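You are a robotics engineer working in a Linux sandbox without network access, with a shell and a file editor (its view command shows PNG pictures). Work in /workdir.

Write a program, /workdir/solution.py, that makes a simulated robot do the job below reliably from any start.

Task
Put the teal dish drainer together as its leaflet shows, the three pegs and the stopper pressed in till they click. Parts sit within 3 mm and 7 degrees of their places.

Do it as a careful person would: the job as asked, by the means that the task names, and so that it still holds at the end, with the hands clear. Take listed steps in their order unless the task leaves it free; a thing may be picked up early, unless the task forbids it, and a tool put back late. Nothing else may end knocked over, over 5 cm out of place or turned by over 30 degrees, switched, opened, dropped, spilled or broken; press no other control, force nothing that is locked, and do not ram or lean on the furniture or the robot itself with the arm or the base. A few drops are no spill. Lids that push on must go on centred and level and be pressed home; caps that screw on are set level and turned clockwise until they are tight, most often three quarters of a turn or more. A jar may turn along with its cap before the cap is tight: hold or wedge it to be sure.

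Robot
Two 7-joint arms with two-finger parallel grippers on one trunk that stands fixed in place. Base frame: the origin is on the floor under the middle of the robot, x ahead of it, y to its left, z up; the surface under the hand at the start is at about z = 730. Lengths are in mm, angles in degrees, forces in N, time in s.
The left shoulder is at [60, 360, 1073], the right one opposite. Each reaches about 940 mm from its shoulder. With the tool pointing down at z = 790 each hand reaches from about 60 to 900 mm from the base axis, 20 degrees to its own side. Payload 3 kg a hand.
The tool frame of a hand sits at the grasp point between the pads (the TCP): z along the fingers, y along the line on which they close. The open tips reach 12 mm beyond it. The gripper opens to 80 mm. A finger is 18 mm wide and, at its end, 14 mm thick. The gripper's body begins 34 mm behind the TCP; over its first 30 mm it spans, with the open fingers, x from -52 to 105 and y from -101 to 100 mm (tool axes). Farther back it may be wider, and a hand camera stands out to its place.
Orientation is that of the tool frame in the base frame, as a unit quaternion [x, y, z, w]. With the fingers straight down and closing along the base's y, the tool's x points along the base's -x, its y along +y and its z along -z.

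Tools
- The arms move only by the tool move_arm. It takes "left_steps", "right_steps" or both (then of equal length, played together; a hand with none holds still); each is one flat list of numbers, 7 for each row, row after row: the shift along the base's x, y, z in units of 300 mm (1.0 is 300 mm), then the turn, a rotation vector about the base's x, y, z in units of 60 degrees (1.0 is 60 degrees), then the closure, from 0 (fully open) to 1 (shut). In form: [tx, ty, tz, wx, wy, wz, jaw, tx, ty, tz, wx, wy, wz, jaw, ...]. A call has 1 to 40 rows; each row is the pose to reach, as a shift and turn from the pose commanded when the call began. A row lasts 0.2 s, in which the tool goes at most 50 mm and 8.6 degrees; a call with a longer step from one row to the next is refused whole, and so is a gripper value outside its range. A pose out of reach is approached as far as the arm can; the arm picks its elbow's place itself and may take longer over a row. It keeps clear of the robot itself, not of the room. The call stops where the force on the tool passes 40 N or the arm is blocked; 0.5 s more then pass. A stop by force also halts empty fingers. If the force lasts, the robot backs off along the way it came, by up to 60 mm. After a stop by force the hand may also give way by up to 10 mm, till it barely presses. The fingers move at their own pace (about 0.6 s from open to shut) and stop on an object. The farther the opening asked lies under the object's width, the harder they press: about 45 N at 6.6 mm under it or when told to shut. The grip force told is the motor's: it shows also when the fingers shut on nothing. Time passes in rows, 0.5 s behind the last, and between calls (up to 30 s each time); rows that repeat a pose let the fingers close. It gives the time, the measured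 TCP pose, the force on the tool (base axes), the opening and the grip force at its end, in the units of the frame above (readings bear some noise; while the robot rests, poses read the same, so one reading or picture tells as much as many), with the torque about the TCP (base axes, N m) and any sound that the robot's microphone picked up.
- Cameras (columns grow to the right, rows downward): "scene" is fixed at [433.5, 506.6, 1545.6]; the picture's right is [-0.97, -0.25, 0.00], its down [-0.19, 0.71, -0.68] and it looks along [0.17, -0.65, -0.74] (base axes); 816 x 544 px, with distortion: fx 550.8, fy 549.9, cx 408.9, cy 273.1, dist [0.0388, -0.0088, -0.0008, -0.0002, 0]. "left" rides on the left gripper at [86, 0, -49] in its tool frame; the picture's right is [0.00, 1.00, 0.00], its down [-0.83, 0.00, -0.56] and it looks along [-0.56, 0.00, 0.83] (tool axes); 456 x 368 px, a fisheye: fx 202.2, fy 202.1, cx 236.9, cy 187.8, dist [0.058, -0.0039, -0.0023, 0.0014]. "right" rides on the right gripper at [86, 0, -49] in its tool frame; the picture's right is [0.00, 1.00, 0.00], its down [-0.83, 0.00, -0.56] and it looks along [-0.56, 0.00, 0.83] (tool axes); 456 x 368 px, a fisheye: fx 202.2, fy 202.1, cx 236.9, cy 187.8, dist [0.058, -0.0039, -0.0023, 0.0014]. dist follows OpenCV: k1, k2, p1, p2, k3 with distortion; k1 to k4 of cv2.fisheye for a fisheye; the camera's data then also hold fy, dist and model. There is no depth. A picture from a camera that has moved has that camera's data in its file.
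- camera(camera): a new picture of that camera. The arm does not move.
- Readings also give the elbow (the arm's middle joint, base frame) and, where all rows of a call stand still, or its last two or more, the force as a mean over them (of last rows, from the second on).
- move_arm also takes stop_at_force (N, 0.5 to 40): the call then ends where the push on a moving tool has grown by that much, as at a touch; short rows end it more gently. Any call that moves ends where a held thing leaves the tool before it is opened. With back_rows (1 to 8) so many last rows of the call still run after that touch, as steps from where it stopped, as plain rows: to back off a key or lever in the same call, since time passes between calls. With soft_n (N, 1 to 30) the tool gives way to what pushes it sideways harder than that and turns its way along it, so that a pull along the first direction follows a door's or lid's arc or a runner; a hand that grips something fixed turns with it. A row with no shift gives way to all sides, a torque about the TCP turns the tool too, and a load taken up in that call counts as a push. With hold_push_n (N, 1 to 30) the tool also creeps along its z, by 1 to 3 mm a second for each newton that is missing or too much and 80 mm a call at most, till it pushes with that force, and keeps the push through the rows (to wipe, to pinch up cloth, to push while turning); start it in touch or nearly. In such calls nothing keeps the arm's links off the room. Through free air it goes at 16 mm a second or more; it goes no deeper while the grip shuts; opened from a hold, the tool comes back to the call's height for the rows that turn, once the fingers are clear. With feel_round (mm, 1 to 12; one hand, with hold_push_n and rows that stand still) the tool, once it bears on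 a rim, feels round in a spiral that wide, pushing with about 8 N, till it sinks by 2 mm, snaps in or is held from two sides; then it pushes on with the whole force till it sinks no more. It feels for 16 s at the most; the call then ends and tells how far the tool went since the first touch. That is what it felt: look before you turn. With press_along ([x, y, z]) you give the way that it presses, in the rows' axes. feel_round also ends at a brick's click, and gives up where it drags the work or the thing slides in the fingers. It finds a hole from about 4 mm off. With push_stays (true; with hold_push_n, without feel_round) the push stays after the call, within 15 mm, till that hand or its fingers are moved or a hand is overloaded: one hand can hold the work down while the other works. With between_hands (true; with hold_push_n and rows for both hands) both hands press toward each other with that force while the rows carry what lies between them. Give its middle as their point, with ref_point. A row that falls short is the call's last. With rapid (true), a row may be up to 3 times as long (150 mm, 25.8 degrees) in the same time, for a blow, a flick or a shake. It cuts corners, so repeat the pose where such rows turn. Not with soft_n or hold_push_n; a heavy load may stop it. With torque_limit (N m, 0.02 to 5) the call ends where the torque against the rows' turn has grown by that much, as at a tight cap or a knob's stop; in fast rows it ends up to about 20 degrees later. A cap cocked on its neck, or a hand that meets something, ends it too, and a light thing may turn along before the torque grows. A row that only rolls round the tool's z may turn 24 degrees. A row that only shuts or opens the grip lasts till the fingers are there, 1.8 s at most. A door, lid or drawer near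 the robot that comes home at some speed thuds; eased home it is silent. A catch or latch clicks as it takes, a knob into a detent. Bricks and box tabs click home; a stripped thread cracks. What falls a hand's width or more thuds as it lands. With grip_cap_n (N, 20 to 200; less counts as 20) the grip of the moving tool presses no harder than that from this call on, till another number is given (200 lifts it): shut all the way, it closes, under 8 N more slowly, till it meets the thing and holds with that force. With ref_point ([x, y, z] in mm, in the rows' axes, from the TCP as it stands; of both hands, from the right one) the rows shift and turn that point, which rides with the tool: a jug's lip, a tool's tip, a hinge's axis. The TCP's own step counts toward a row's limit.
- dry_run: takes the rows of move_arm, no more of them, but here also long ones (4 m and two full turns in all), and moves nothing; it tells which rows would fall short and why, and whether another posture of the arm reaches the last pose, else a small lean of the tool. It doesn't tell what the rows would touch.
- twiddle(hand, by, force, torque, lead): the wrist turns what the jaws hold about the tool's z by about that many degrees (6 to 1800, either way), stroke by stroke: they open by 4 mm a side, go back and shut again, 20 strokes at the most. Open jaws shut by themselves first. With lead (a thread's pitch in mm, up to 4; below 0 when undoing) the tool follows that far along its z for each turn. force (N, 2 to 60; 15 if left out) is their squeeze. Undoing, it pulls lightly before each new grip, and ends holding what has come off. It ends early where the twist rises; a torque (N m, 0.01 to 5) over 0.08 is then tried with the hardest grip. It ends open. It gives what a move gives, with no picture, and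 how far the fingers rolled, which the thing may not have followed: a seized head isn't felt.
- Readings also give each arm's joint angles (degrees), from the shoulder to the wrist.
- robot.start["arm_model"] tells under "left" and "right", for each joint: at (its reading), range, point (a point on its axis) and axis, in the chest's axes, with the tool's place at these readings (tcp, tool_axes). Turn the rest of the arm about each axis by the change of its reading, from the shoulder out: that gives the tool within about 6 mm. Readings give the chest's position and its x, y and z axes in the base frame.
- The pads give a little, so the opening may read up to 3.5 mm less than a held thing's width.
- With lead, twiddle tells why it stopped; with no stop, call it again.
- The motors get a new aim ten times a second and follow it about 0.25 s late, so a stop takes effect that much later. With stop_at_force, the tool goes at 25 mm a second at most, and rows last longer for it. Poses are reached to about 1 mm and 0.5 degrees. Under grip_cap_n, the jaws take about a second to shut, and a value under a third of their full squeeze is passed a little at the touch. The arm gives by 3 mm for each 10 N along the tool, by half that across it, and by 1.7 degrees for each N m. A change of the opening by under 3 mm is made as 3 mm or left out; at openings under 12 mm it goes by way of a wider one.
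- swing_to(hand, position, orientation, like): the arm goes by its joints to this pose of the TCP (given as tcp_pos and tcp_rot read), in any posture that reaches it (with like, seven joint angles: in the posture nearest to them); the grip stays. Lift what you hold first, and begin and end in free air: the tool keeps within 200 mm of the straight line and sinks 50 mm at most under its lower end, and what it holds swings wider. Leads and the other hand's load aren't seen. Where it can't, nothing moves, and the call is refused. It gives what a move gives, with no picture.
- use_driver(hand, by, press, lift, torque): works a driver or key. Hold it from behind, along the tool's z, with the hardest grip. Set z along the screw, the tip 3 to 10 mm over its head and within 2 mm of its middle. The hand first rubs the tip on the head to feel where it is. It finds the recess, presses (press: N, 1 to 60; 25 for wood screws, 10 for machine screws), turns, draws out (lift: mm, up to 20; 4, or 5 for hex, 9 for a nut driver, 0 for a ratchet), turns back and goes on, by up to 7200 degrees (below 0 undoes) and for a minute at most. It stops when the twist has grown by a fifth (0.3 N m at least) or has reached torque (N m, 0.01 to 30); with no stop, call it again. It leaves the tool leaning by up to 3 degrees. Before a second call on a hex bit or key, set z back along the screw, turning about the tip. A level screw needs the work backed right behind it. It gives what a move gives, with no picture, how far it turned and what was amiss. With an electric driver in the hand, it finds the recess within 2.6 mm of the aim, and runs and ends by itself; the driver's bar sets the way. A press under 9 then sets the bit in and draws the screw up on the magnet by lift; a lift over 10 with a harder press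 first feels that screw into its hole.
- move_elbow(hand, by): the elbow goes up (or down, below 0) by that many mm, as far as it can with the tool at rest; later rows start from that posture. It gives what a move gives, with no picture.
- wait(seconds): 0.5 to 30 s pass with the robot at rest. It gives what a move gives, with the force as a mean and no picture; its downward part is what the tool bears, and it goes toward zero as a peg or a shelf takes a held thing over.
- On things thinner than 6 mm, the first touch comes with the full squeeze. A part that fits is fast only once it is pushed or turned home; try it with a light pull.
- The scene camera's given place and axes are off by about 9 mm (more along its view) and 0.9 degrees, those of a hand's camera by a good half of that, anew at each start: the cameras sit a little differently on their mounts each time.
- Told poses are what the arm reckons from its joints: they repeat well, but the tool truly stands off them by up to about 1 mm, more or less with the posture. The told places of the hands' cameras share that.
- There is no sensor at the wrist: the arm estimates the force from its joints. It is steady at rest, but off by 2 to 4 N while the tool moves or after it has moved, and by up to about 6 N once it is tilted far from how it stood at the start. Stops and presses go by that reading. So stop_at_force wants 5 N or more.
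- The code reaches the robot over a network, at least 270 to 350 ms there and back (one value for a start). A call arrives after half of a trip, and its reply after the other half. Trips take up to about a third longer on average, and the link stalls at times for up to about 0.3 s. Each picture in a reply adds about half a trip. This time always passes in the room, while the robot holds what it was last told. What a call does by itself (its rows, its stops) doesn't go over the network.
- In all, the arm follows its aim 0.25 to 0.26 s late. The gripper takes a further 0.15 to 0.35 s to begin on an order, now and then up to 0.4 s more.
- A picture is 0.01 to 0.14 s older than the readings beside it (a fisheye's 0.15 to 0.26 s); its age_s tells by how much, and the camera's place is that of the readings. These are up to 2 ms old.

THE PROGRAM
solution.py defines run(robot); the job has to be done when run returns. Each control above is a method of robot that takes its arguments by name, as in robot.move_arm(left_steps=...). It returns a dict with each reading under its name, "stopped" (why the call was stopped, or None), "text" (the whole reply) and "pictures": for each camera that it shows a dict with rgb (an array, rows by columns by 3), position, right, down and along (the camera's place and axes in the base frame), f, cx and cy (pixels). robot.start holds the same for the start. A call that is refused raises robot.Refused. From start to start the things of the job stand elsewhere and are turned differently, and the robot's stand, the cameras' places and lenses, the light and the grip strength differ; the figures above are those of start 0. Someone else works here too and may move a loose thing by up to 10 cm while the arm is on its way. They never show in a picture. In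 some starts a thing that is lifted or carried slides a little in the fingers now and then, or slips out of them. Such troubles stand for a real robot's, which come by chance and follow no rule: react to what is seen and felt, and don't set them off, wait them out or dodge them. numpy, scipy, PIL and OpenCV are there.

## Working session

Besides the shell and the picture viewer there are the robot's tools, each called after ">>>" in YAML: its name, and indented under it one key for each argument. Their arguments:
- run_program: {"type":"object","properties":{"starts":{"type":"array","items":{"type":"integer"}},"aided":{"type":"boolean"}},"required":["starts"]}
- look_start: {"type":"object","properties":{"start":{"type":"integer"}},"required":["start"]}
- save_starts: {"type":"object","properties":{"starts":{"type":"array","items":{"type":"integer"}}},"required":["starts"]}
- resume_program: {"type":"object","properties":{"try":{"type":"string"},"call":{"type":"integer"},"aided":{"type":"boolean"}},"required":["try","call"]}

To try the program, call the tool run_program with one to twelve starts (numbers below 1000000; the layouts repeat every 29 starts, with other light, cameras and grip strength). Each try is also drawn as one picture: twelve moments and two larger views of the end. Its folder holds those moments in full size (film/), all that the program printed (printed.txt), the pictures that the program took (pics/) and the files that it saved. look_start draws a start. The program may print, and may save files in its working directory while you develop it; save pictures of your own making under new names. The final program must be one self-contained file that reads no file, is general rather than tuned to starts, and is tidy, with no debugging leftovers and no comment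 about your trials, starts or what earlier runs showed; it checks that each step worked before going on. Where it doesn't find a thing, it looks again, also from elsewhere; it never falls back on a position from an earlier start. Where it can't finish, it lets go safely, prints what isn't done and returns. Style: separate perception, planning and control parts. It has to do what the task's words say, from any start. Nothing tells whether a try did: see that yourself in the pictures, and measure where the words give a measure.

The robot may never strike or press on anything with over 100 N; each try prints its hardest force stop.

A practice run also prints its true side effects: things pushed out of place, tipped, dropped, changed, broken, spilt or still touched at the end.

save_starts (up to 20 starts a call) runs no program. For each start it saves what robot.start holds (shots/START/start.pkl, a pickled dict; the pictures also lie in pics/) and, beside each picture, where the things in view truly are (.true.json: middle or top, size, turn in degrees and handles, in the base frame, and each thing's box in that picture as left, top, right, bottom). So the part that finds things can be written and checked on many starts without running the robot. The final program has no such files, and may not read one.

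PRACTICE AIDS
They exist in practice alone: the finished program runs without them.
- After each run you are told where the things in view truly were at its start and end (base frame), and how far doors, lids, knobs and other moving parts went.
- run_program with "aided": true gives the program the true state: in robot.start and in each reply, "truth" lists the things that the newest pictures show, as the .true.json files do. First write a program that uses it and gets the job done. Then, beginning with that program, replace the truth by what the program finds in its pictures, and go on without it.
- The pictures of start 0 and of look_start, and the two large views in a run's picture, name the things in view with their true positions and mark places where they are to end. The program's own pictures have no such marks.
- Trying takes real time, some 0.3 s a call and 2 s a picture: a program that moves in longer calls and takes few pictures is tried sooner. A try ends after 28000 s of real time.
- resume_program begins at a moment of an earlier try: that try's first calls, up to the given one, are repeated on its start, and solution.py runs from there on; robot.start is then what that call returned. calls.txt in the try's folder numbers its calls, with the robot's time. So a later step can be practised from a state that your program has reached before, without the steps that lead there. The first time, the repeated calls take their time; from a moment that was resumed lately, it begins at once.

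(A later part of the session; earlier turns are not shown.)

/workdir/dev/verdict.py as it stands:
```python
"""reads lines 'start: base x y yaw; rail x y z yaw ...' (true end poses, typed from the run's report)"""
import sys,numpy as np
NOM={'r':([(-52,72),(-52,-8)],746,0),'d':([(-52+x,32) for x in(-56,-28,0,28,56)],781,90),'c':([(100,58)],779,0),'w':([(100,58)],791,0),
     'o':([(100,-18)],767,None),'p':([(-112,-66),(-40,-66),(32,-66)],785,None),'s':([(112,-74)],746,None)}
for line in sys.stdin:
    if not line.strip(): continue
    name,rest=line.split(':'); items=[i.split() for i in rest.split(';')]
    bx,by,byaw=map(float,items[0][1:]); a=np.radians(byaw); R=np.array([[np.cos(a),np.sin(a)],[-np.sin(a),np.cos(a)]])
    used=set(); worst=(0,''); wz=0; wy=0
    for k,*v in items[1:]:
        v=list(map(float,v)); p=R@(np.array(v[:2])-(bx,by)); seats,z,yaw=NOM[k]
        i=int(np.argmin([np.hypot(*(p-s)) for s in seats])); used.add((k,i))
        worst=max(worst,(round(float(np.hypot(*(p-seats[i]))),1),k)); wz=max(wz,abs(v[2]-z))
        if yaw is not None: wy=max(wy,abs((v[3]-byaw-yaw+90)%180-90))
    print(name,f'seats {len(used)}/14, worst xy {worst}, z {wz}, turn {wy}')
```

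View /workdir/v/pm.png

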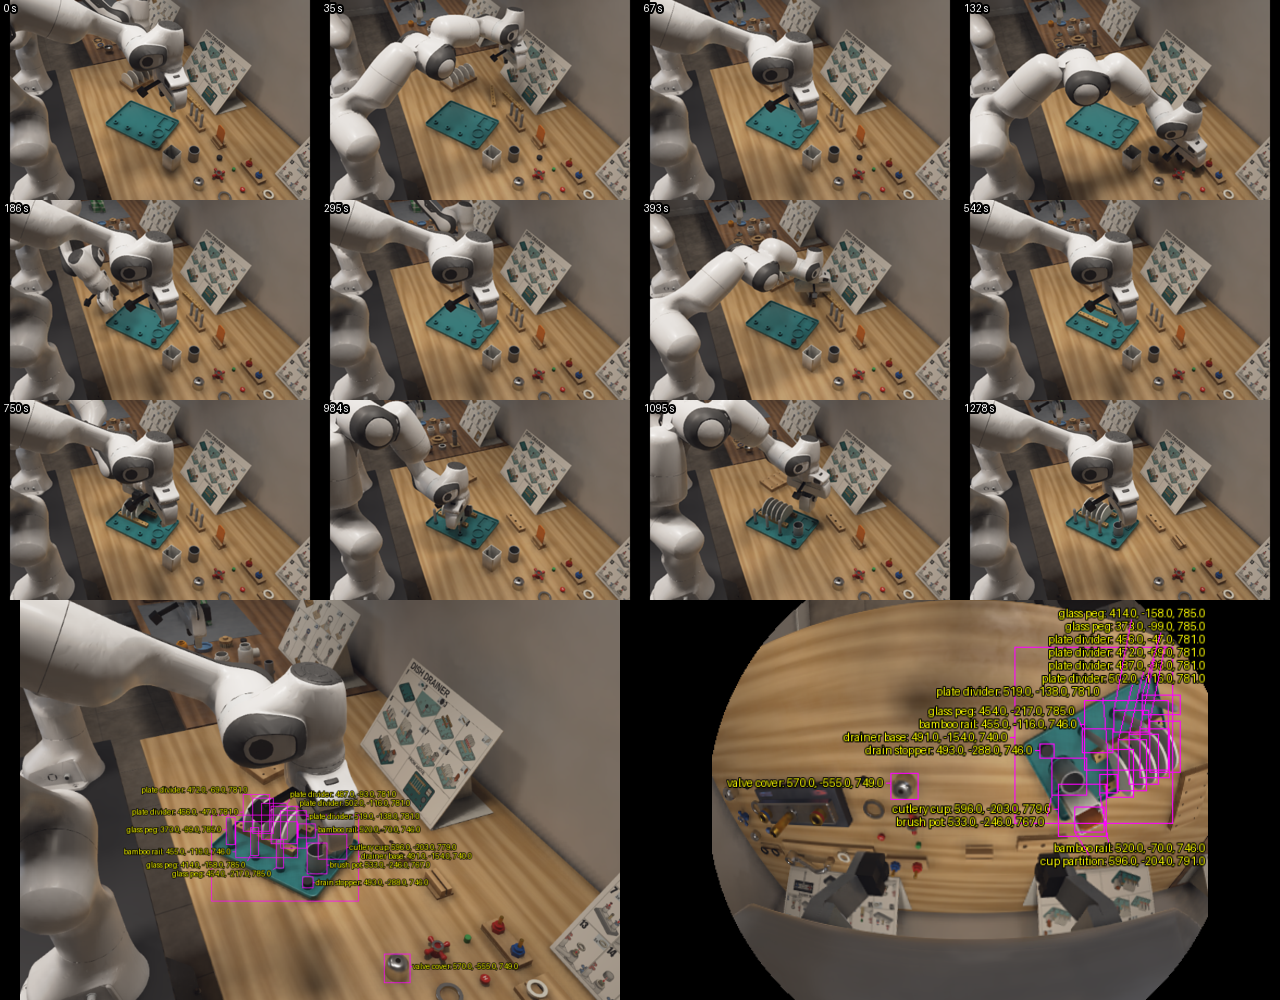

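>>> run_program:
  starts: [413,414,415,416,417,418,419,420,421]

```text
start 413: the program ran to its end; ended at 3499 s after 1367 calls; force stops 0; side effects: none; picture: runs/040_start413/film.png
truly, at the start (base frame, mm): drainer base middle [524.0, -133.0, 740.0], turned 2.0 degrees; bamboo rail middle [796.0, -31.0, 739.0], turned -94.0 degrees; bamboo rail middle [723.0, 262.0, 739.0], turned 37.0 degrees; plate divider middle [450.0, 152.0, 778.0], turned -66.0 degrees; plate divider middle [486.0, 169.0, 778.0], turned -66.0 degrees; plate divider middle [523.0, 185.0, 778.0], turned -66.0 degrees; plate divider middle [559.0, 201.0, 778.0], turned -66.0 degrees; plate divider middle [596.0, 218.0, 778.0], turned -66.0 degrees; cutlery cup middle [895.0, -342.0, 772.0], turned 9.0 degrees; cup partition middle [642.0, -301.0, 786.0], turned -115.0 degrees; brush pot middle [731.0, -25.0, 760.0], turned 53.0 degrees; glass peg middle [776.0, -170.0, 783.0], turned -100.0 degrees; glass peg middle [768.0, -214.0, 783.0], turned -100.0 degrees; glass peg middle [760.0, -258.0, 783.0], turned -100.0 degrees; drain stopper middle [755.0, -416.0, 739.0], turned 178.0 degrees; slotted block middle [642.0, -301.0, 743.0], turned -115.0 degrees
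truly, at the end (base frame, mm): drainer base middle [525.0, -133.0, 740.0], turned 2.0 degrees; bamboo rail middle [473.0, -143.0, 746.0], turned -178.0 degrees; bamboo rail middle [470.0, -63.0, 746.0], turned 2.0 degrees; plate divider middle [528.0, -101.0, 781.0], turned -88.0 degrees; plate divider middle [500.0, -102.0, 781.0], turned -88.0 degrees; plate divider middle [472.0, -103.0, 781.0], turned -88.0 degrees; plate divider middle [416.0, -105.0, 781.0], turned -88.0 degrees; plate divider middle [444.0, -104.0, 781.0], turned -88.0 degrees; cutlery cup middle [622.0, -71.0, 779.0], turned 3.0 degrees; cup partition middle [622.0, -71.0, 791.0], turned -177.0 degrees; brush pot middle [625.0, -147.0, 767.0], turned 54.0 degrees; glass peg middle [559.0, -198.0, 785.0], turned -102.0 degrees; glass peg middle [487.0, -201.0, 785.0], turned -103.0 degrees; glass peg middle [415.0, -203.0, 785.0], turned -103.0 degrees; drain stopper middle [639.0, -203.0, 746.0], turned 180.0 degrees; valve cover middle [570.0, -555.0, 749.0], turned -90.0 degrees
Looking again, as the rail is not where it was.
Looking again, as a part slipped out of the left hand.
Looking again, as the left hand met something on its way to the divider.
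Looking again, as a part slipped out of the left hand.
Looking again, as the left hand met something on its way to the divider.
Looking again, as the left hand met something on its way to the divider.
Looking again, as the left hand met something on its way to the divider.
Looking again, as the fingers did not close on the divider.
The drainer is together.

start 414: the program ran to its end; ended at 1109 s after 475 calls; force stops 0; side effects: none; picture: runs/040_start414/film.png
truly, at the start (base frame, mm): drainer base middle [638.0, -51.0, 740.0], turned -89.0 degrees; bamboo rail middle [785.0, -19.0, 739.0], turned -88.0 degrees; bamboo rail middle [831.0, -3.0, 739.0], turned -84.0 degrees; plate divider middle [502.0, 197.0, 778.0], turned -85.0 degrees; plate divider middle [542.0, 200.0, 778.0], turned -85.0 degrees; plate divider middle [582.0, 204.0, 778.0], turned -85.0 degrees; plate divider middle [622.0, 207.0, 778.0], turned -85.0 degrees; plate divider middle [662.0, 210.0, 778.0], turned -85.0 degrees; cutlery cup middle [421.0, -149.0, 772.0], turned 33.0 degrees; cup partition middle [773.0, -376.0, 786.0], turned -52.0 degrees; brush pot middle [524.0, -297.0, 760.0], turned 172.0 degrees; glass peg middle [814.0, -171.0, 783.0], turned -99.0 degrees; glass peg middle [808.0, -215.0, 783.0], turned -99.0 degrees; glass peg middle [801.0, -260.0, 783.0], turned -99.0 degrees; drain stopper middle [551.0, -367.0, 739.0], turned 50.0 degrees; divider block middle [582.0, 204.0, 741.0], turned -85.0 degrees
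truly, at the end (base frame, mm): drainer base middle [638.0, -51.0, 740.0], turned -89.0 degrees; bamboo rail middle [710.0, 2.0, 746.0], turned -89.0 degrees; bamboo rail middle [630.0, 1.0, 746.0], turned -89.0 degrees; plate divider middle [671.0, -55.0, 781.0], turned 1.0 degrees; plate divider middle [670.0, -26.0, 781.0], turned 1.0 degrees; plate divider middle [669.0, 1.0, 781.0], turned 1.0 degrees; plate divider middle [669.0, 57.0, 781.0], turned 1.0 degrees; plate divider middle [670.0, 29.0, 781.0], turned 1.0 degrees; cutlery cup middle [698.0, -150.0, 779.0], turned 91.0 degrees; cup partition middle [698.0, -149.0, 791.0], turned -89.0 degrees; brush pot middle [622.0, -151.0, 767.0], turned 172.0 degrees; glass peg middle [573.0, -84.0, 785.0], turned -104.0 degrees; glass peg middle [572.0, -12.0, 785.0], turned -104.0 degrees; glass peg middle [571.0, 60.0, 785.0], turned -104.0 degrees; drain stopper middle [566.0, -164.0, 746.0], turned 51.0 degrees; valve cover middle [570.0, -555.0, 749.0], turned -90.0 degrees
The drainer is together.

start 415: the program ran to its end; ended at 1108 s after 467 calls; force stops 0; side effects: none; picture: runs/040_start415/film.png
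truly, at the start (base frame, mm): drainer base middle [595.0, 40.0, 740.0], turned -100.0 degrees; bamboo rail middle [777.0, 63.0, 739.0], turned -103.0 degrees; bamboo rail middle [845.0, 120.0, 739.0], turned -96.0 degrees; plate divider middle [655.0, 304.0, 778.0], turned -92.0 degrees; plate divider middle [695.0, 303.0, 778.0], turned -92.0 degrees; plate divider middle [735.0, 301.0, 778.0], turned -92.0 degrees; plate divider middle [775.0, 299.0, 778.0], turned -92.0 degrees; plate divider middle [815.0, 298.0, 778.0], turned -92.0 degrees; cutlery cup middle [575.0, -201.0, 772.0], turned -100.0 degrees; cup partition middle [740.0, -276.0, 786.0], turned -79.0 degrees; brush pot middle [736.0, -185.0, 760.0], turned 158.0 degrees; glass peg middle [820.0, -75.0, 783.0], turned -78.0 degrees; glass peg middle [830.0, -119.0, 783.0], turned -78.0 degrees; glass peg middle [840.0, -163.0, 783.0], turned -78.0 degrees; drain stopper middle [485.0, -227.0, 739.0], turned -114.0 degrees; slotted block middle [740.0, -276.0, 743.0], turned -79.0 degrees
truly, at the end (base frame, mm): drainer base middle [595.0, 39.0, 740.0], turned -100.0 degrees; bamboo rail middle [675.0, 78.0, 746.0], turned -100.0 degrees; bamboo rail middle [596.0, 92.0, 746.0], turned -100.0 degrees; plate divider middle [626.0, 30.0, 781.0], turned -10.0 degrees; plate divider middle [630.0, 58.0, 781.0], turned -10.0 degrees; plate divider middle [635.0, 85.0, 781.0], turned 170.0 degrees; plate divider middle [641.0, 113.0, 781.0], turned -10.0 degrees; plate divider middle [645.0, 141.0, 781.0], turned -10.0 degrees; cutlery cup middle [635.0, -69.0, 779.0], turned -99.0 degrees; cup partition middle [634.0, -69.0, 791.0], turned -99.0 degrees; brush pot middle [560.0, -56.0, 767.0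], turned 163.0 degrees; glass peg middle [524.0, 19.0, 785.0], turned -85.0 degrees; glass peg middle [537.0, 90.0, 785.0], turned -85.0 degrees; glass peg middle [549.0, 161.0, 785.0], turned -69.0 degrees; drain stopper middle [503.0, -58.0, 746.0], turned -139.0 degrees; valve cover middle [570.0, -455.0, 749.0], turned -90.0 degrees
The drainer is together.

start 416: the program ran to its end; ended at 1160 s after 475 calls; force stops 0; side effects: none; picture: runs/040_start416/film.png
truly, at the start (base frame, mm): drainer base middle [592.0, -16.0, 740.0], turned -162.0 degrees; bamboo rail middle [878.0, 244.0, 739.0], turned 48.0 degrees; bamboo rail middle [825.0, 26.0, 739.0], turned -70.0 degrees; plate divider middle [593.0, 216.0, 778.0], turned -69.0 degrees; plate divider middle [630.0, 230.0, 778.0], turned -69.0 degrees; plate divider middle [668.0, 245.0, 778.0], turned -69.0 degrees; plate divider middle [705.0, 259.0, 778.0], turned -69.0 degrees; plate divider middle [742.0, 273.0, 778.0], turned -69.0 degrees; cutlery cup middle [488.0, -328.0, 772.0], turned 58.0 degrees; cup partition middle [786.0, -327.0, 786.0], turned -95.0 degrees; brush pot middle [679.0, -246.0, 760.0], turned 157.0 degrees; glass peg middle [816.0, -143.0, 783.0], turned -88.0 degrees; glass peg middle [818.0, -188.0, 783.0], turned -88.0 degrees; glass peg middle [819.0, -233.0, 783.0], turned -88.0 degrees; drain stopper middle [688.0, -310.0, 739.0], turned 142.0 degrees; divider block middle [668.0, 245.0, 741.0], turned -69.0 degrees
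truly, at the end (base frame, mm): drainer base middle [592.0, -15.0, 740.0], turned -162.0 degrees; bamboo rail middle [638.0, 9.0, 746.0], turned 18.0 degrees; bamboo rail middle [664.0, -66.0, 746.0], turned 18.0 degrees; plate divider middle [625.0, -37.0, 781.0], turned -71.0 degrees; plate divider middle [598.0, -46.0, 781.0], turned -71.0 degrees; plate divider middle [651.0, -28.0, 781.0], turned -71.0 degrees; plate divider middle [704.0, -11.0, 781.0], turned -71.0 degrees; plate divider middle [677.0, -19.0, 781.0], turned -71.0 degrees; cutlery cup middle [516.0, -102.0, 779.0], turned 19.0 degrees; cup partition middle [516.0, -102.0, 791.0], turned -161.0 degrees; brush pot middle [491.0, -30.0, 767.0], turned 161.0 degrees; glass peg middle [541.0, 37.0, 785.0], turned -86.0 degrees; glass peg middle [609.0, 60.0, 785.0], turned -87.0 degrees; glass peg middle [677.0, 83.0, 785.0], turned -86.0 degrees; drain stopper middle [462.0, 20.0, 746.0], turned 145.0 degrees; valve cover middle [570.0, -505.0, 749.0], turned -90.0 degrees
The drainer is together.

start 417: the program ran to its end; ended at 1204 s after 508 calls; force stops 0; side effects: none; picture: runs/040_start417/film.png
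truly, at the start (base frame, mm): drainer base middle [640.0, -30.0, 740.0], turned -90.0 degrees; bamboo rail middle [424.0, 51.0, 739.0], turned -105.0 degrees; bamboo rail middle [789.0, -12.0, 739.0], turned 83.0 degrees; plate divider middle [606.0, 216.0, 778.0], turned -93.0 degrees; plate divider middle [646.0, 214.0, 778.0], turned -93.0 degrees; plate divider middle [686.0, 212.0, 778.0], turned -93.0 degrees; plate divider middle [726.0, 210.0, 778.0], turned -93.0 degrees; plate divider middle [766.0, 208.0, 778.0], turned -93.0 degrees; cutlery cup middle [604.0, -264.0, 772.0], turned -74.0 degrees; cup partition middle [760.0, -331.0, 786.0], turned -99.0 degrees; brush pot middle [465.0, -225.0, 760.0], turned -111.0 degrees; glass peg middle [798.0, -145.0, 783.0], turned -89.0 degrees; glass peg middle [799.0, -190.0, 783.0], turned -89.0 degrees; glass peg middle [800.0, -235.0, 783.0], turned -89.0 degrees; drain stopper middle [698.0, -284.0, 739.0], turned 63.0 degrees; divider block middle [686.0, 212.0, 741.0], turned -93.0 degrees
truly, at the end (base frame, mm): drainer base middle [640.0, -30.0, 740.0], turned -90.0 degrees; bamboo rail middle [713.0, 22.0, 746.0], turned -90.0 degrees; bamboo rail middle [633.0, 22.0, 746.0], turned 90.0 degrees; plate divider middle [673.0, 79.0, 781.0], turned 180.0 degrees; plate divider middle [673.0, 51.0, 781.0], turned 180.0 degrees; plate divider middle [673.0, 23.0, 781.0], turned -180.0 degrees; plate divider middle [673.0, -6.0, 781.0], turned 180.0 degrees; plate divider middle [672.0, -34.0, 781.0], turned 180.0 degrees; cutlery cup middle [698.0, -130.0, 779.0], turned -90.0 degrees; cup partition middle [698.0, -130.0, 791.0], turned -90.0 degrees; brush pot middle [622.0, -130.0, 767.0],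 turned -111.0 degrees; glass peg middle [574.0, -62.0, 785.0], turned -89.0 degrees; glass peg middle [574.0, 10.0, 785.0], turned -90.0 degrees; glass peg middle [574.0, 82.0, 785.0], turned -94.0 degrees; drain stopper middle [566.0, -142.0, 746.0], turned 30.0 degrees; valve cover middle [570.0, -505.0, 749.0], turned -90.0 degrees
The drainer is together.

start 418: the program ran to its end; ended at 1116 s after 465 calls; force stops 0; side effects: none; picture: runs/040_start418/film.png
truly, at the start (base frame, mm): drainer base middle [616.0, 29.0, 740.0], turned 175.0 degrees; bamboo rail middle [678.0, -257.0, 739.0], turned 85.0 degrees; bamboo rail middle [826.0, 121.0, 739.0], turned -83.0 degrees; plate divider middle [571.0, 221.0, 778.0], turned -73.0 degrees; plate divider middle [609.0, 233.0, 778.0], turned -73.0 degrees; plate divider middle [647.0, 245.0, 778.0], turned -73.0 degrees; plate divider middle [685.0, 257.0, 778.0], turned -73.0 degrees; plate divider middle [723.0, 269.0, 778.0], turned -73.0 degrees; cutlery cup middle [489.0, -326.0, 772.0], turned -72.0 degrees; cup partition middle [753.0, -309.0, 786.0], turned -73.0 degrees; brush pot middle [401.0, -175.0, 760.0], turned -11.0 degrees; glass peg middle [821.0, -110.0, 783.0], turned -81.0 degrees; glass peg middle [828.0, -154.0, 783.0], turned -81.0 degrees; glass peg middle [835.0, -199.0, 783.0], turned -81.0 degrees; drain stopper middle [866.0, -298.0, 739.0], turned 1.0 degrees; divider block middle [647.0, 245.0, 741.0], turned -73.0 degrees
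truly, at the end (base frame, mm): drainer base middle [617.0, 29.0, 740.0], turned 175.0 degrees; bamboo rail middle [662.0, -47.0, 746.0], turned 175.0 degrees; bamboo rail middle [669.0, 33.0, 746.0], turned -5.0 degrees; plate divider middle [637.0, -4.0, 781.0], turned -94.0 degrees; plate divider middle [609.0, -2.0, 781.0], turned -94.0 degrees; plate divider middle [665.0, -7.0, 781.0], turned -94.0 degrees; plate divider middle [693.0, -9.0, 781.0], turned -94.0 degrees; plate divider middle [721.0, -11.0, 781.0], turned -94.0 degrees; cutlery cup middle [512.0, -20.0, 779.0], turned -5.0 degrees; cup partition middle [511.0, -20.0, 791.0], turned -5.0 degrees; brush pot middle [518.0, 55.0, 767.0], turned -16.0 degrees; glass peg middle [590.0, 98.0, 785.0], turned -79.0 degrees; glass peg middle [734.0, 86.0, 785.0], turned -49.0 degrees; glass peg middle [662.0, 92.0, 785.0], turned -79.0 degrees; drain stopper middle [511.0, 112.0, 746.0], turned 12.0 degrees; valve cover middle [570.0, -505.0, 749.0], turned -90.0 degrees
The drainer is together.

start 419: the program ran to its end; ended at 1328 s after 547 calls; force stops 0; side effects: none; picture: runs/040_start419/film.png
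truly, at the start (base frame, mm): drainer base middle [651.0, -32.0, 740.0], turned -87.0 degrees; bamboo rail middle [452.0, 55.0, 739.0], turned 92.0 degrees; bamboo rail middle [850.0, 277.0, 739.0], turned -92.0 degrees; plate divider middle [521.0, 263.0, 778.0], turned -86.0 degrees; plate divider middle [561.0, 265.0, 778.0], turned -86.0 degrees; plate divider middle [601.0, 268.0, 778.0], turned -86.0 degrees; plate divider middle [641.0, 271.0, 778.0], turned -86.0 degrees; plate divider middle [681.0, 274.0, 778.0], turned -86.0 degrees; cutlery cup middle [642.0, -294.0, 772.0], turned 129.0 degrees; cup partition middle [771.0, -296.0, 786.0], turned -75.0 degrees; brush pot middle [469.0, -389.0, 760.0], turned 11.0 degrees; glass peg middle [799.0, -122.0, 783.0], turned -87.0 degrees; glass peg middle [802.0, -167.0, 783.0], turned -87.0 degrees; glass peg middle [805.0, -212.0, 783.0], turned -87.0 degrees; drain stopper middle [789.0, -383.0, 739.0], turned -23.0 degrees; divider block middle [601.0, 268.0, 741.0], turned -86.0 degrees
truly, at the end (base frame, mm): drainer base middle [651.0, -32.0, 740.0], turned -87.0 degrees; bamboo rail middle [719.0, 25.0, 746.0], turned 93.0 degrees; bamboo rail middle [639.0, 20.0, 746.0], turned -87.0 degrees; plate divider middle [677.0, 50.0, 781.0], turned 3.0 degrees; plate divider middle [676.0, 78.0, 781.0], turned 3.0 degrees; plate divider middle [679.0, 22.0, 781.0], turned 4.0 degrees; plate divider middle [681.0, -6.0, 781.0], turned 3.0 degrees; plate divider middle [682.0, -33.0, 781.0], turned 3.0 degrees; cutlery cup middle [716.0, -128.0, 779.0], turned 94.0 degrees; cup partition middle [716.0, -128.0, 791.0], turned -86.0 degrees; brush pot middle [639.0, -133.0, 767.0], turned 14.0 degrees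; glass peg middle [587.0, -67.0, 785.0], turned -86.0 degrees; glass peg middle [583.0, 4.0, 785.0], turned -87.0 degrees; glass peg middle [578.0, 76.0, 785.0], turned -86.0 degrees; drain stopper middle [584.0, -148.0, 746.0], turned -18.0 degrees; valve cover middle [570.0, -505.0, 749.0], turned -90.0 degrees
Looking again, as a part slipped out of the left hand.
The drainer is together.

start 420: the program ran to its end; ended at 1653 s after 631 calls; force stops 0; side effects: none; picture: runs/040_start420/film.png
truly, at the start (base frame, mm): drainer base middle [607.0, 25.0, 740.0], turned -178.0 degrees; bamboo rail middle [878.0, 237.0, 739.0], turned -87.0 degrees; bamboo rail middle [884.0, -58.0, 739.0], turned -77.0 degrees; plate divider middle [662.0, 288.0, 778.0], turned -120.0 degrees; plate divider middle [697.0, 268.0, 778.0], turned -120.0 degrees; plate divider middle [731.0, 248.0, 778.0], turned -120.0 degrees; plate divider middle [766.0, 228.0, 778.0], turned -120.0 degrees; plate divider middle [801.0, 208.0, 778.0], turned -120.0 degrees; cutlery cup middle [666.0, -178.0, 772.0], turned 131.0 degrees; cup partition middle [715.0, -361.0, 786.0], turned -99.0 degrees; brush pot middle [788.0, -350.0, 760.0], turned 79.0 degrees; glass peg middle [808.0, -95.0, 783.0], turned -95.0 degrees; glass peg middle [803.0, -140.0, 783.0], turned -95.0 degrees; glass peg middle [799.0, -185.0, 783.0], turned -95.0 degrees; drain stopper middle [452.0, -150.0, 739.0], turned 21.0 degrees; tube seal middle [545.0, 745.0, 747.0], turned -90.0 degrees
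truly, at the end (base frame, mm): drainer base middle [606.0, 25.0, 740.0], turned -178.0 degrees; bamboo rail middle [661.0, -45.0, 746.0], turned 2.0 degrees; bamboo rail middle [658.0, 35.0, 746.0], turned 2.0 degrees; plate divider middle [604.0, -7.0, 781.0], turned -88.0 degrees; plate divider middle [631.0, -6.0, 781.0], turned -88.0 degrees; plate divider middle [660.0, -5.0, 781.0], turned -88.0 degrees; plate divider middle [688.0, -3.0, 781.0], turned -88.0 degrees; plate divider middle [716.0, -3.0, 781.0], turned -88.0 degrees; cutlery cup middle [509.0, -37.0, 779.0], turned -178.0 degrees; cup partition middle [508.0, -37.0, 791.0], turned -178.0 degrees; brush pot middle [506.0, 39.0, 767.0], turned 82.0 degrees; glass peg middle [572.0, 90.0, 785.0], turned -103.0 degrees; glass peg middle [716.0, 95.0, 785.0], turned -103.0 degrees; glass peg middle [644.0, 93.0, 785.0], turned -103.0 degrees; drain stopper middle [491.0, 95.0, 746.0], turned 24.0 degrees; valve cover middle [620.0, -505.0, 749.0], turned -90.0 degrees
Looking again, as no hand can get at the rail.
The drainer is together.

start 421: the program ran to its end; ended at 1501 s after 614 calls; force stops 0; side effects: none; picture: runs/040_start421/film.png
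truly, at the start (base frame, mm): drainer base middle [475.0, 77.0, 740.0], turned -29.0 degrees; bamboo rail middle [772.0, 148.0, 739.0], turned 103.0 degrees; bamboo rail middle [847.0, 235.0, 739.0], turned -89.0 degrees; plate divider middle [626.0, 336.0, 778.0], turned -89.0 degrees; plate divider middle [666.0, 336.0, 778.0], turned -89.0 degrees; plate divider middle [706.0, 337.0, 778.0], turned -89.0 degrees; plate divider middle [746.0, 337.0, 778.0], turned -89.0 degrees; plate divider middle [786.0, 338.0, 778.0], turned -89.0 degrees; cutlery cup middle [597.0, -257.0, 772.0], turned 110.0 degrees; cup partition middle [691.0, -178.0, 786.0], turned -99.0 degrees; brush pot middle [708.0, -262.0, 760.0], turned -161.0 degrees; glass peg middle [830.0, 21.0, 783.0], turned -92.0 degrees; glass peg middle [828.0, -24.0, 783.0], turned -92.0 degrees; glass peg middle [826.0, -69.0, 783.0], turned -92.0 degrees; drain stopper middle [788.0, -205.0, 739.0], turned 135.0 degrees; slotted block middle [691.0, -178.0, 743.0], turned -99.0 degrees
truly, at the end (base frame, mm): drainer base middle [475.0, 77.0, 740.0], turned -30.0 degrees; bamboo rail middle [466.0, 165.0, 746.0], turned 150.0 degrees; bamboo rail middle [426.0, 96.0, 746.0], turned -30.0 degrees; plate divider middle [398.0, 159.0, 781.0], turned -120.0 degrees; plate divider middle [422.0, 145.0, 781.0], turned -120.0 degrees; plate divider middle [446.0, 130.0, 781.0], turned -120.0 degrees; plate divider middle [470.0, 117.0, 781.0], turned -120.0 degrees; plate divider middle [495.0, 103.0, 781.0], turned -119.0 degrees; cutlery cup middle [591.0, 79.0, 779.0], turned 150.0 degrees; cup partition middle [592.0, 79.0, 791.0], turned -30.0 degrees; brush pot middle [553.0, 13.0, 767.0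], turned -161.0 degrees; glass peg middle [470.0, 4.0, 785.0], turned -75.0 degrees; glass peg middle [407.0, 40.0, 785.0], turned -150.0 degrees; glass peg middle [345.0, 75.0, 785.0], turned -135.0 degrees; drain stopper middle [536.0, -42.0, 746.0], turned 134.0 degrees; valve cover middle [570.0, -405.0, 749.0], turned -90.0 degrees
Looking again, as the stopper does not seem to sit in its place.
The drainer is together.
```

```bash
cd /workdir && cmp solution.py sol_039.py && echo same && python3 dev/verdict.py <<'EOF'
413: b 525 -133 2; r 473 -143 746 -178; r 470 -63 746 2; d 528 -101 781 -88; d 500 -102 781 -88; d 472 -103 781 -88; d 416 -105 781 -88; d 444 -104 781 -88; c 622 -71 779 3; w 622 -71 791 -177; o 625 -147 767; p 559 -198 785; p 487 -201 785; p 415 -203 785; s 639 -203 746
414: b 638 -51 -89; r 710 2 746 -89; r 630 1 746 -89; d 671 -55 781 1; d 670 -26 781 1; d 669 1 781 1; d 669 57 781 1; d 670 29 781 1; c 698 -150 779 91; w 698 -149 791 -89; o 622 -151 767; p 573 -84 785; p 572 -12 785; p 571 60 785; s 566 -164 746
415: b 595 39 -100; r 675 78 746 -100; r 596 92 746 -100; d 626 30 781 -10; d 630 58 781 -10; d 635 85 781 170; d 641 113 781 -10; d 645 141 781 -10; c 635 -69 779 -99; w 634 -69 791 -99; o 560 -56 767; p 524 19 785; p 537 90 785; p 549 161 785; s 503 -58 746
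416: b 592 -15 -162; r 638 9 746 18; r 664 -66 746 18; d 625 -37 781 -71; d 598 -46 781 -71; d 651 -28 781 -71; d 704 -11 781 -71; d 677 -19 781 -71; c 516 -102 779 19; w 516 -102 791 -161; o 491 -30 767; p 541 37 785; p 609 60 785; p 677 83 785; s 462 20 746
417: b 640 -30 -90; r 713 22 746 -90; r 633 22 746 90; d 673 79 781 180; d 673 51 781 180; d 673 23 781 -180; d 673 -6 781 180; d 672 -34 781 180; c 698 -130 779 -90; w 698 -130 791 -90; o 622 -130 767; p 574 -62 785; p 574 10 785; p 574 82 785; s 566 -142 746
418: b 617 29 175; r 662 -47 746 175; r 669 33 746 -5; d 637 -4 781 -94; d 609 -2 781 -94; d 665 -7 781 -94; d 693 -9 781 -94; d 721 -11 781 -94; c 512 -20 779 -5; w 511 -20 791 -5; o 518 55 767; p 590 98 785; p 734 86 785; p 662 92 785; s 511 112 746
419: b 651 -32 -87; r 719 25 746 93; r 639 20 746 -87; d 677 50 781 3; d 676 78 781 3; d 679 22 781 4; d 681 -6 781 3; d 682 -33 781 3; c 716 -128 779 94; w 716 -128 791 -86; o 639 -133 767; p 587 -67 785; p 583 4 785; p 578 76 785; s 584 -148 746
420: b 606 25 -178; r 661 -45 746 2; r 658 35 746 2; d 604 -7 781 -88; d 631 -6 781 -88; d 660 -5 781 -88; d 688 -3 781 -88; d 716 -3 781 -88; c 509 -37 779 -178; w 508 -37 791 -178; o 506 39 767; p 572 90 785; p 716 95 785; p 644 93 785; s 491 95 746
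421: b 475 77 -30; r 466 165 746 150; r 426 96 746 -30; d 398 159 781 -120; d 422 145 781 -120; d 446 130 781 -120; d 470 117 781 -120; d 495 103 781 -119; c 591 79 779 150; w 592 79 791 -30; o 553 13 767; p 470 4 785; p 407 40 785; p 345 75 785; s 536 -42 746
EOF
ls runs/040_start413; wc -l solution.py; grep -nE "open\(|np\.load|imread|pickle|truth|DEBUG|imwrite" solution.py
```

```text
same
413 seats 14/14, worst xy (1.1, 'w'), z 0, turn 1.0
414 seats 14/14, worst xy (1.5, 'd'), z 0, turn 0
415 seats 14/14, worst xy (1.2, 'd'), z 0, turn 1.0
416 seats 14/14, worst xy (2.0, 'd'), z 0, turn 1.0
417 seats 14/14, worst xy (1.4, 'd'), z 0, turn 0
418 seats 14/14, worst xy (1.5, 'd'), z 0, turn 1.0
419 seats 14/14, worst xy (2.0, 'w'), z 0, turn 1.0
420 seats 14/14, worst xy (1.5, 'd'), z 0, turn 0
421 seats 14/14, worst xy (2.3, 'w'), z 0, turn 1.0
calls.txt
film
film.png
pics
printed.txt
solution.py
2517 solution.py
2406:    def move_into_the_open(self, ways, host, seat):
2439:            if not (self.move_into_the_open(ways, host, seat) or self.bring_nearer(loose)):
```

View /workdir/runs/040_start413/film.png

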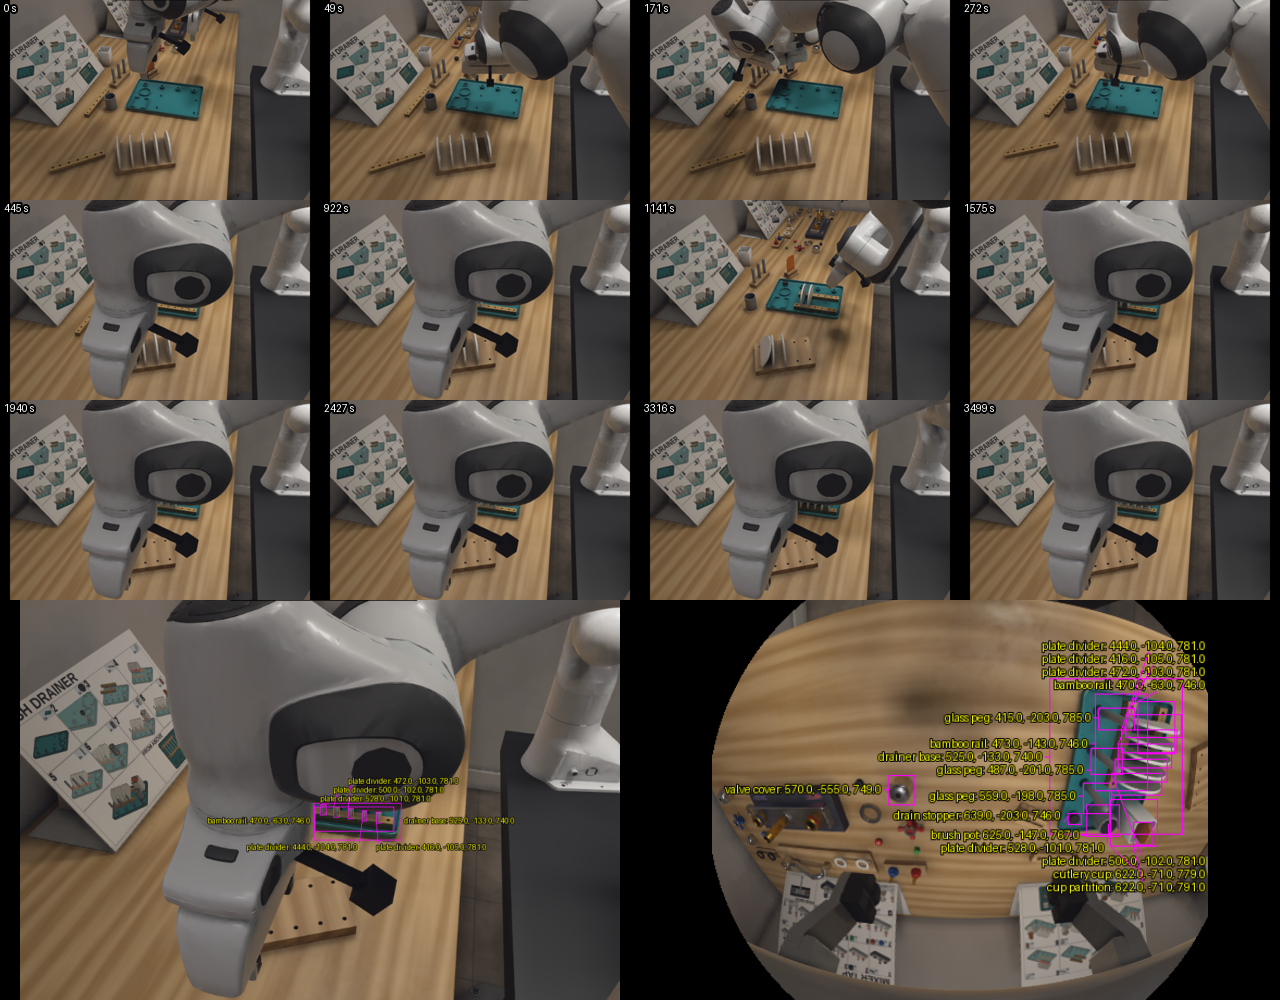

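```bash
cd /workdir && for d in runs/039_start* runs/040_start*; do echo "== $d $(cmp -s $d/solution.py solution.py && echo final) clicks: $(grep -ci click $d/calls.txt)"; cat $d/printed.txt | cut -c1-200 | head -30; done
```

```text
== runs/039_start404 final clicks: 0
The drainer is together.
== runs/039_start405 final clicks: 0
The drainer is together.
== runs/039_start406 final clicks: 0
Looking again, as a part slipped out of the right hand.
The drainer is together.
== runs/039_start407 final clicks: 0
Looking again, as a part slipped out of the left hand.
The drainer is together.
== runs/039_start408 final clicks: 0
The drainer is together.
== runs/039_start409 final clicks: 0
The drainer is together.
== runs/039_start410 final clicks: 0
The drainer is together.
== runs/039_start411 final clicks: 0
Looking again, as the brush pot is not where it was.
The drainer is together.
== runs/039_start412 final clicks: 0
The drainer is together.
== runs/040_start413 final clicks: 0
Looking again, as the rail is not where it was.
Looking again, as a part slipped out of the left hand.
Looking again, as the left hand met something on its way to the divider.
Looking again, as a part slipped out of the left hand.
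Looking again, as the left hand met something on its way to the divider.
Looking again, as the left hand met something on its way to the divider.
Looking again, as the left hand met something on its way to the divider.
Looking again, as the fingers did not close on the divider.
The drainer is together.
== runs/040_start414 final clicks: 0
The drainer is together.
== runs/040_start415 final clicks: 0
The drainer is together.
== runs/040_start416 final clicks: 0
The drainer is together.
== runs/040_start417 final clicks: 0
The drainer is together.
== runs/040_start418 final clicks: 0
The drainer is together.
== runs/040_start419 final clicks: 0
Looking again, as a part slipped out of the left hand.
The drainer is together.
== runs/040_start420 final clicks: 0
Looking again, as no hand can get at the rail.
The drainer is together.
== runs/040_start421 final clicks: 0
Looking again, as the stopper does not seem to sit in its place.
The drainer is together.
```

```bash
cd /workdir && grep -n -i "click" solution.py; head -5 runs/040_start421/calls.txt | cut -c1-200
```

```text
470:    clicks: bool = False
498:               Handling(24, (21,), (44, 32), 4, 6.5, clicks=True),
507:           handling=Handling(14, (72, 80, 88), (34, 24), 8, 14, clicks=True),
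788:    clicked: bool = False
1927:        self.clicked = False
1950:        self.clicked = (self.clicked or "snap" in heard) and "pop" not in heard
2280:    def set_in(self, host, goal, entry, clicks=False):
2281:        """Brings the held part to its place `goal` in a host, and feels it in. A part that is to click stops
2300:        observed, rig.clicked, barred = self.post_observer(), False, 0
2306:            if height_left() < max(entry - (0.8 if clicks else 2.5), 3):
2308:                if rig.clicked or height_left() < 3.3:
2355:        """Presses a part that stands in its seat with the shut fingertips, till it clicks."""
2364:        height, rig.clicked = (rig.pose(side) - part.pose @ touch)[2, 3], False
2366:            if not rig.clicked:
2369:        part.clicked = rig.clicked
2370:        if not part.clicked:
2372:            raise Trouble(f"the {part.kind.name} did not click")
2456:        self.set_in(host, goal, handling.entry, handling.clicks)
2457:        if handling.clicks and not rig.clicked:
2460:        views, part.clicked = [rig.look(side)], rig.clicked
2463:        if not self.world.track(host.root, views) or not (self.world.confirm(part, views) or part.clicked):
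2478:        if kind.handling.clicks and not part.clicked:
1 2.9 s move_arm
2 6.0 s move_arm
3 8.4 s move_arm
4 8.8 s camera
5 11.3 s move_arm
```

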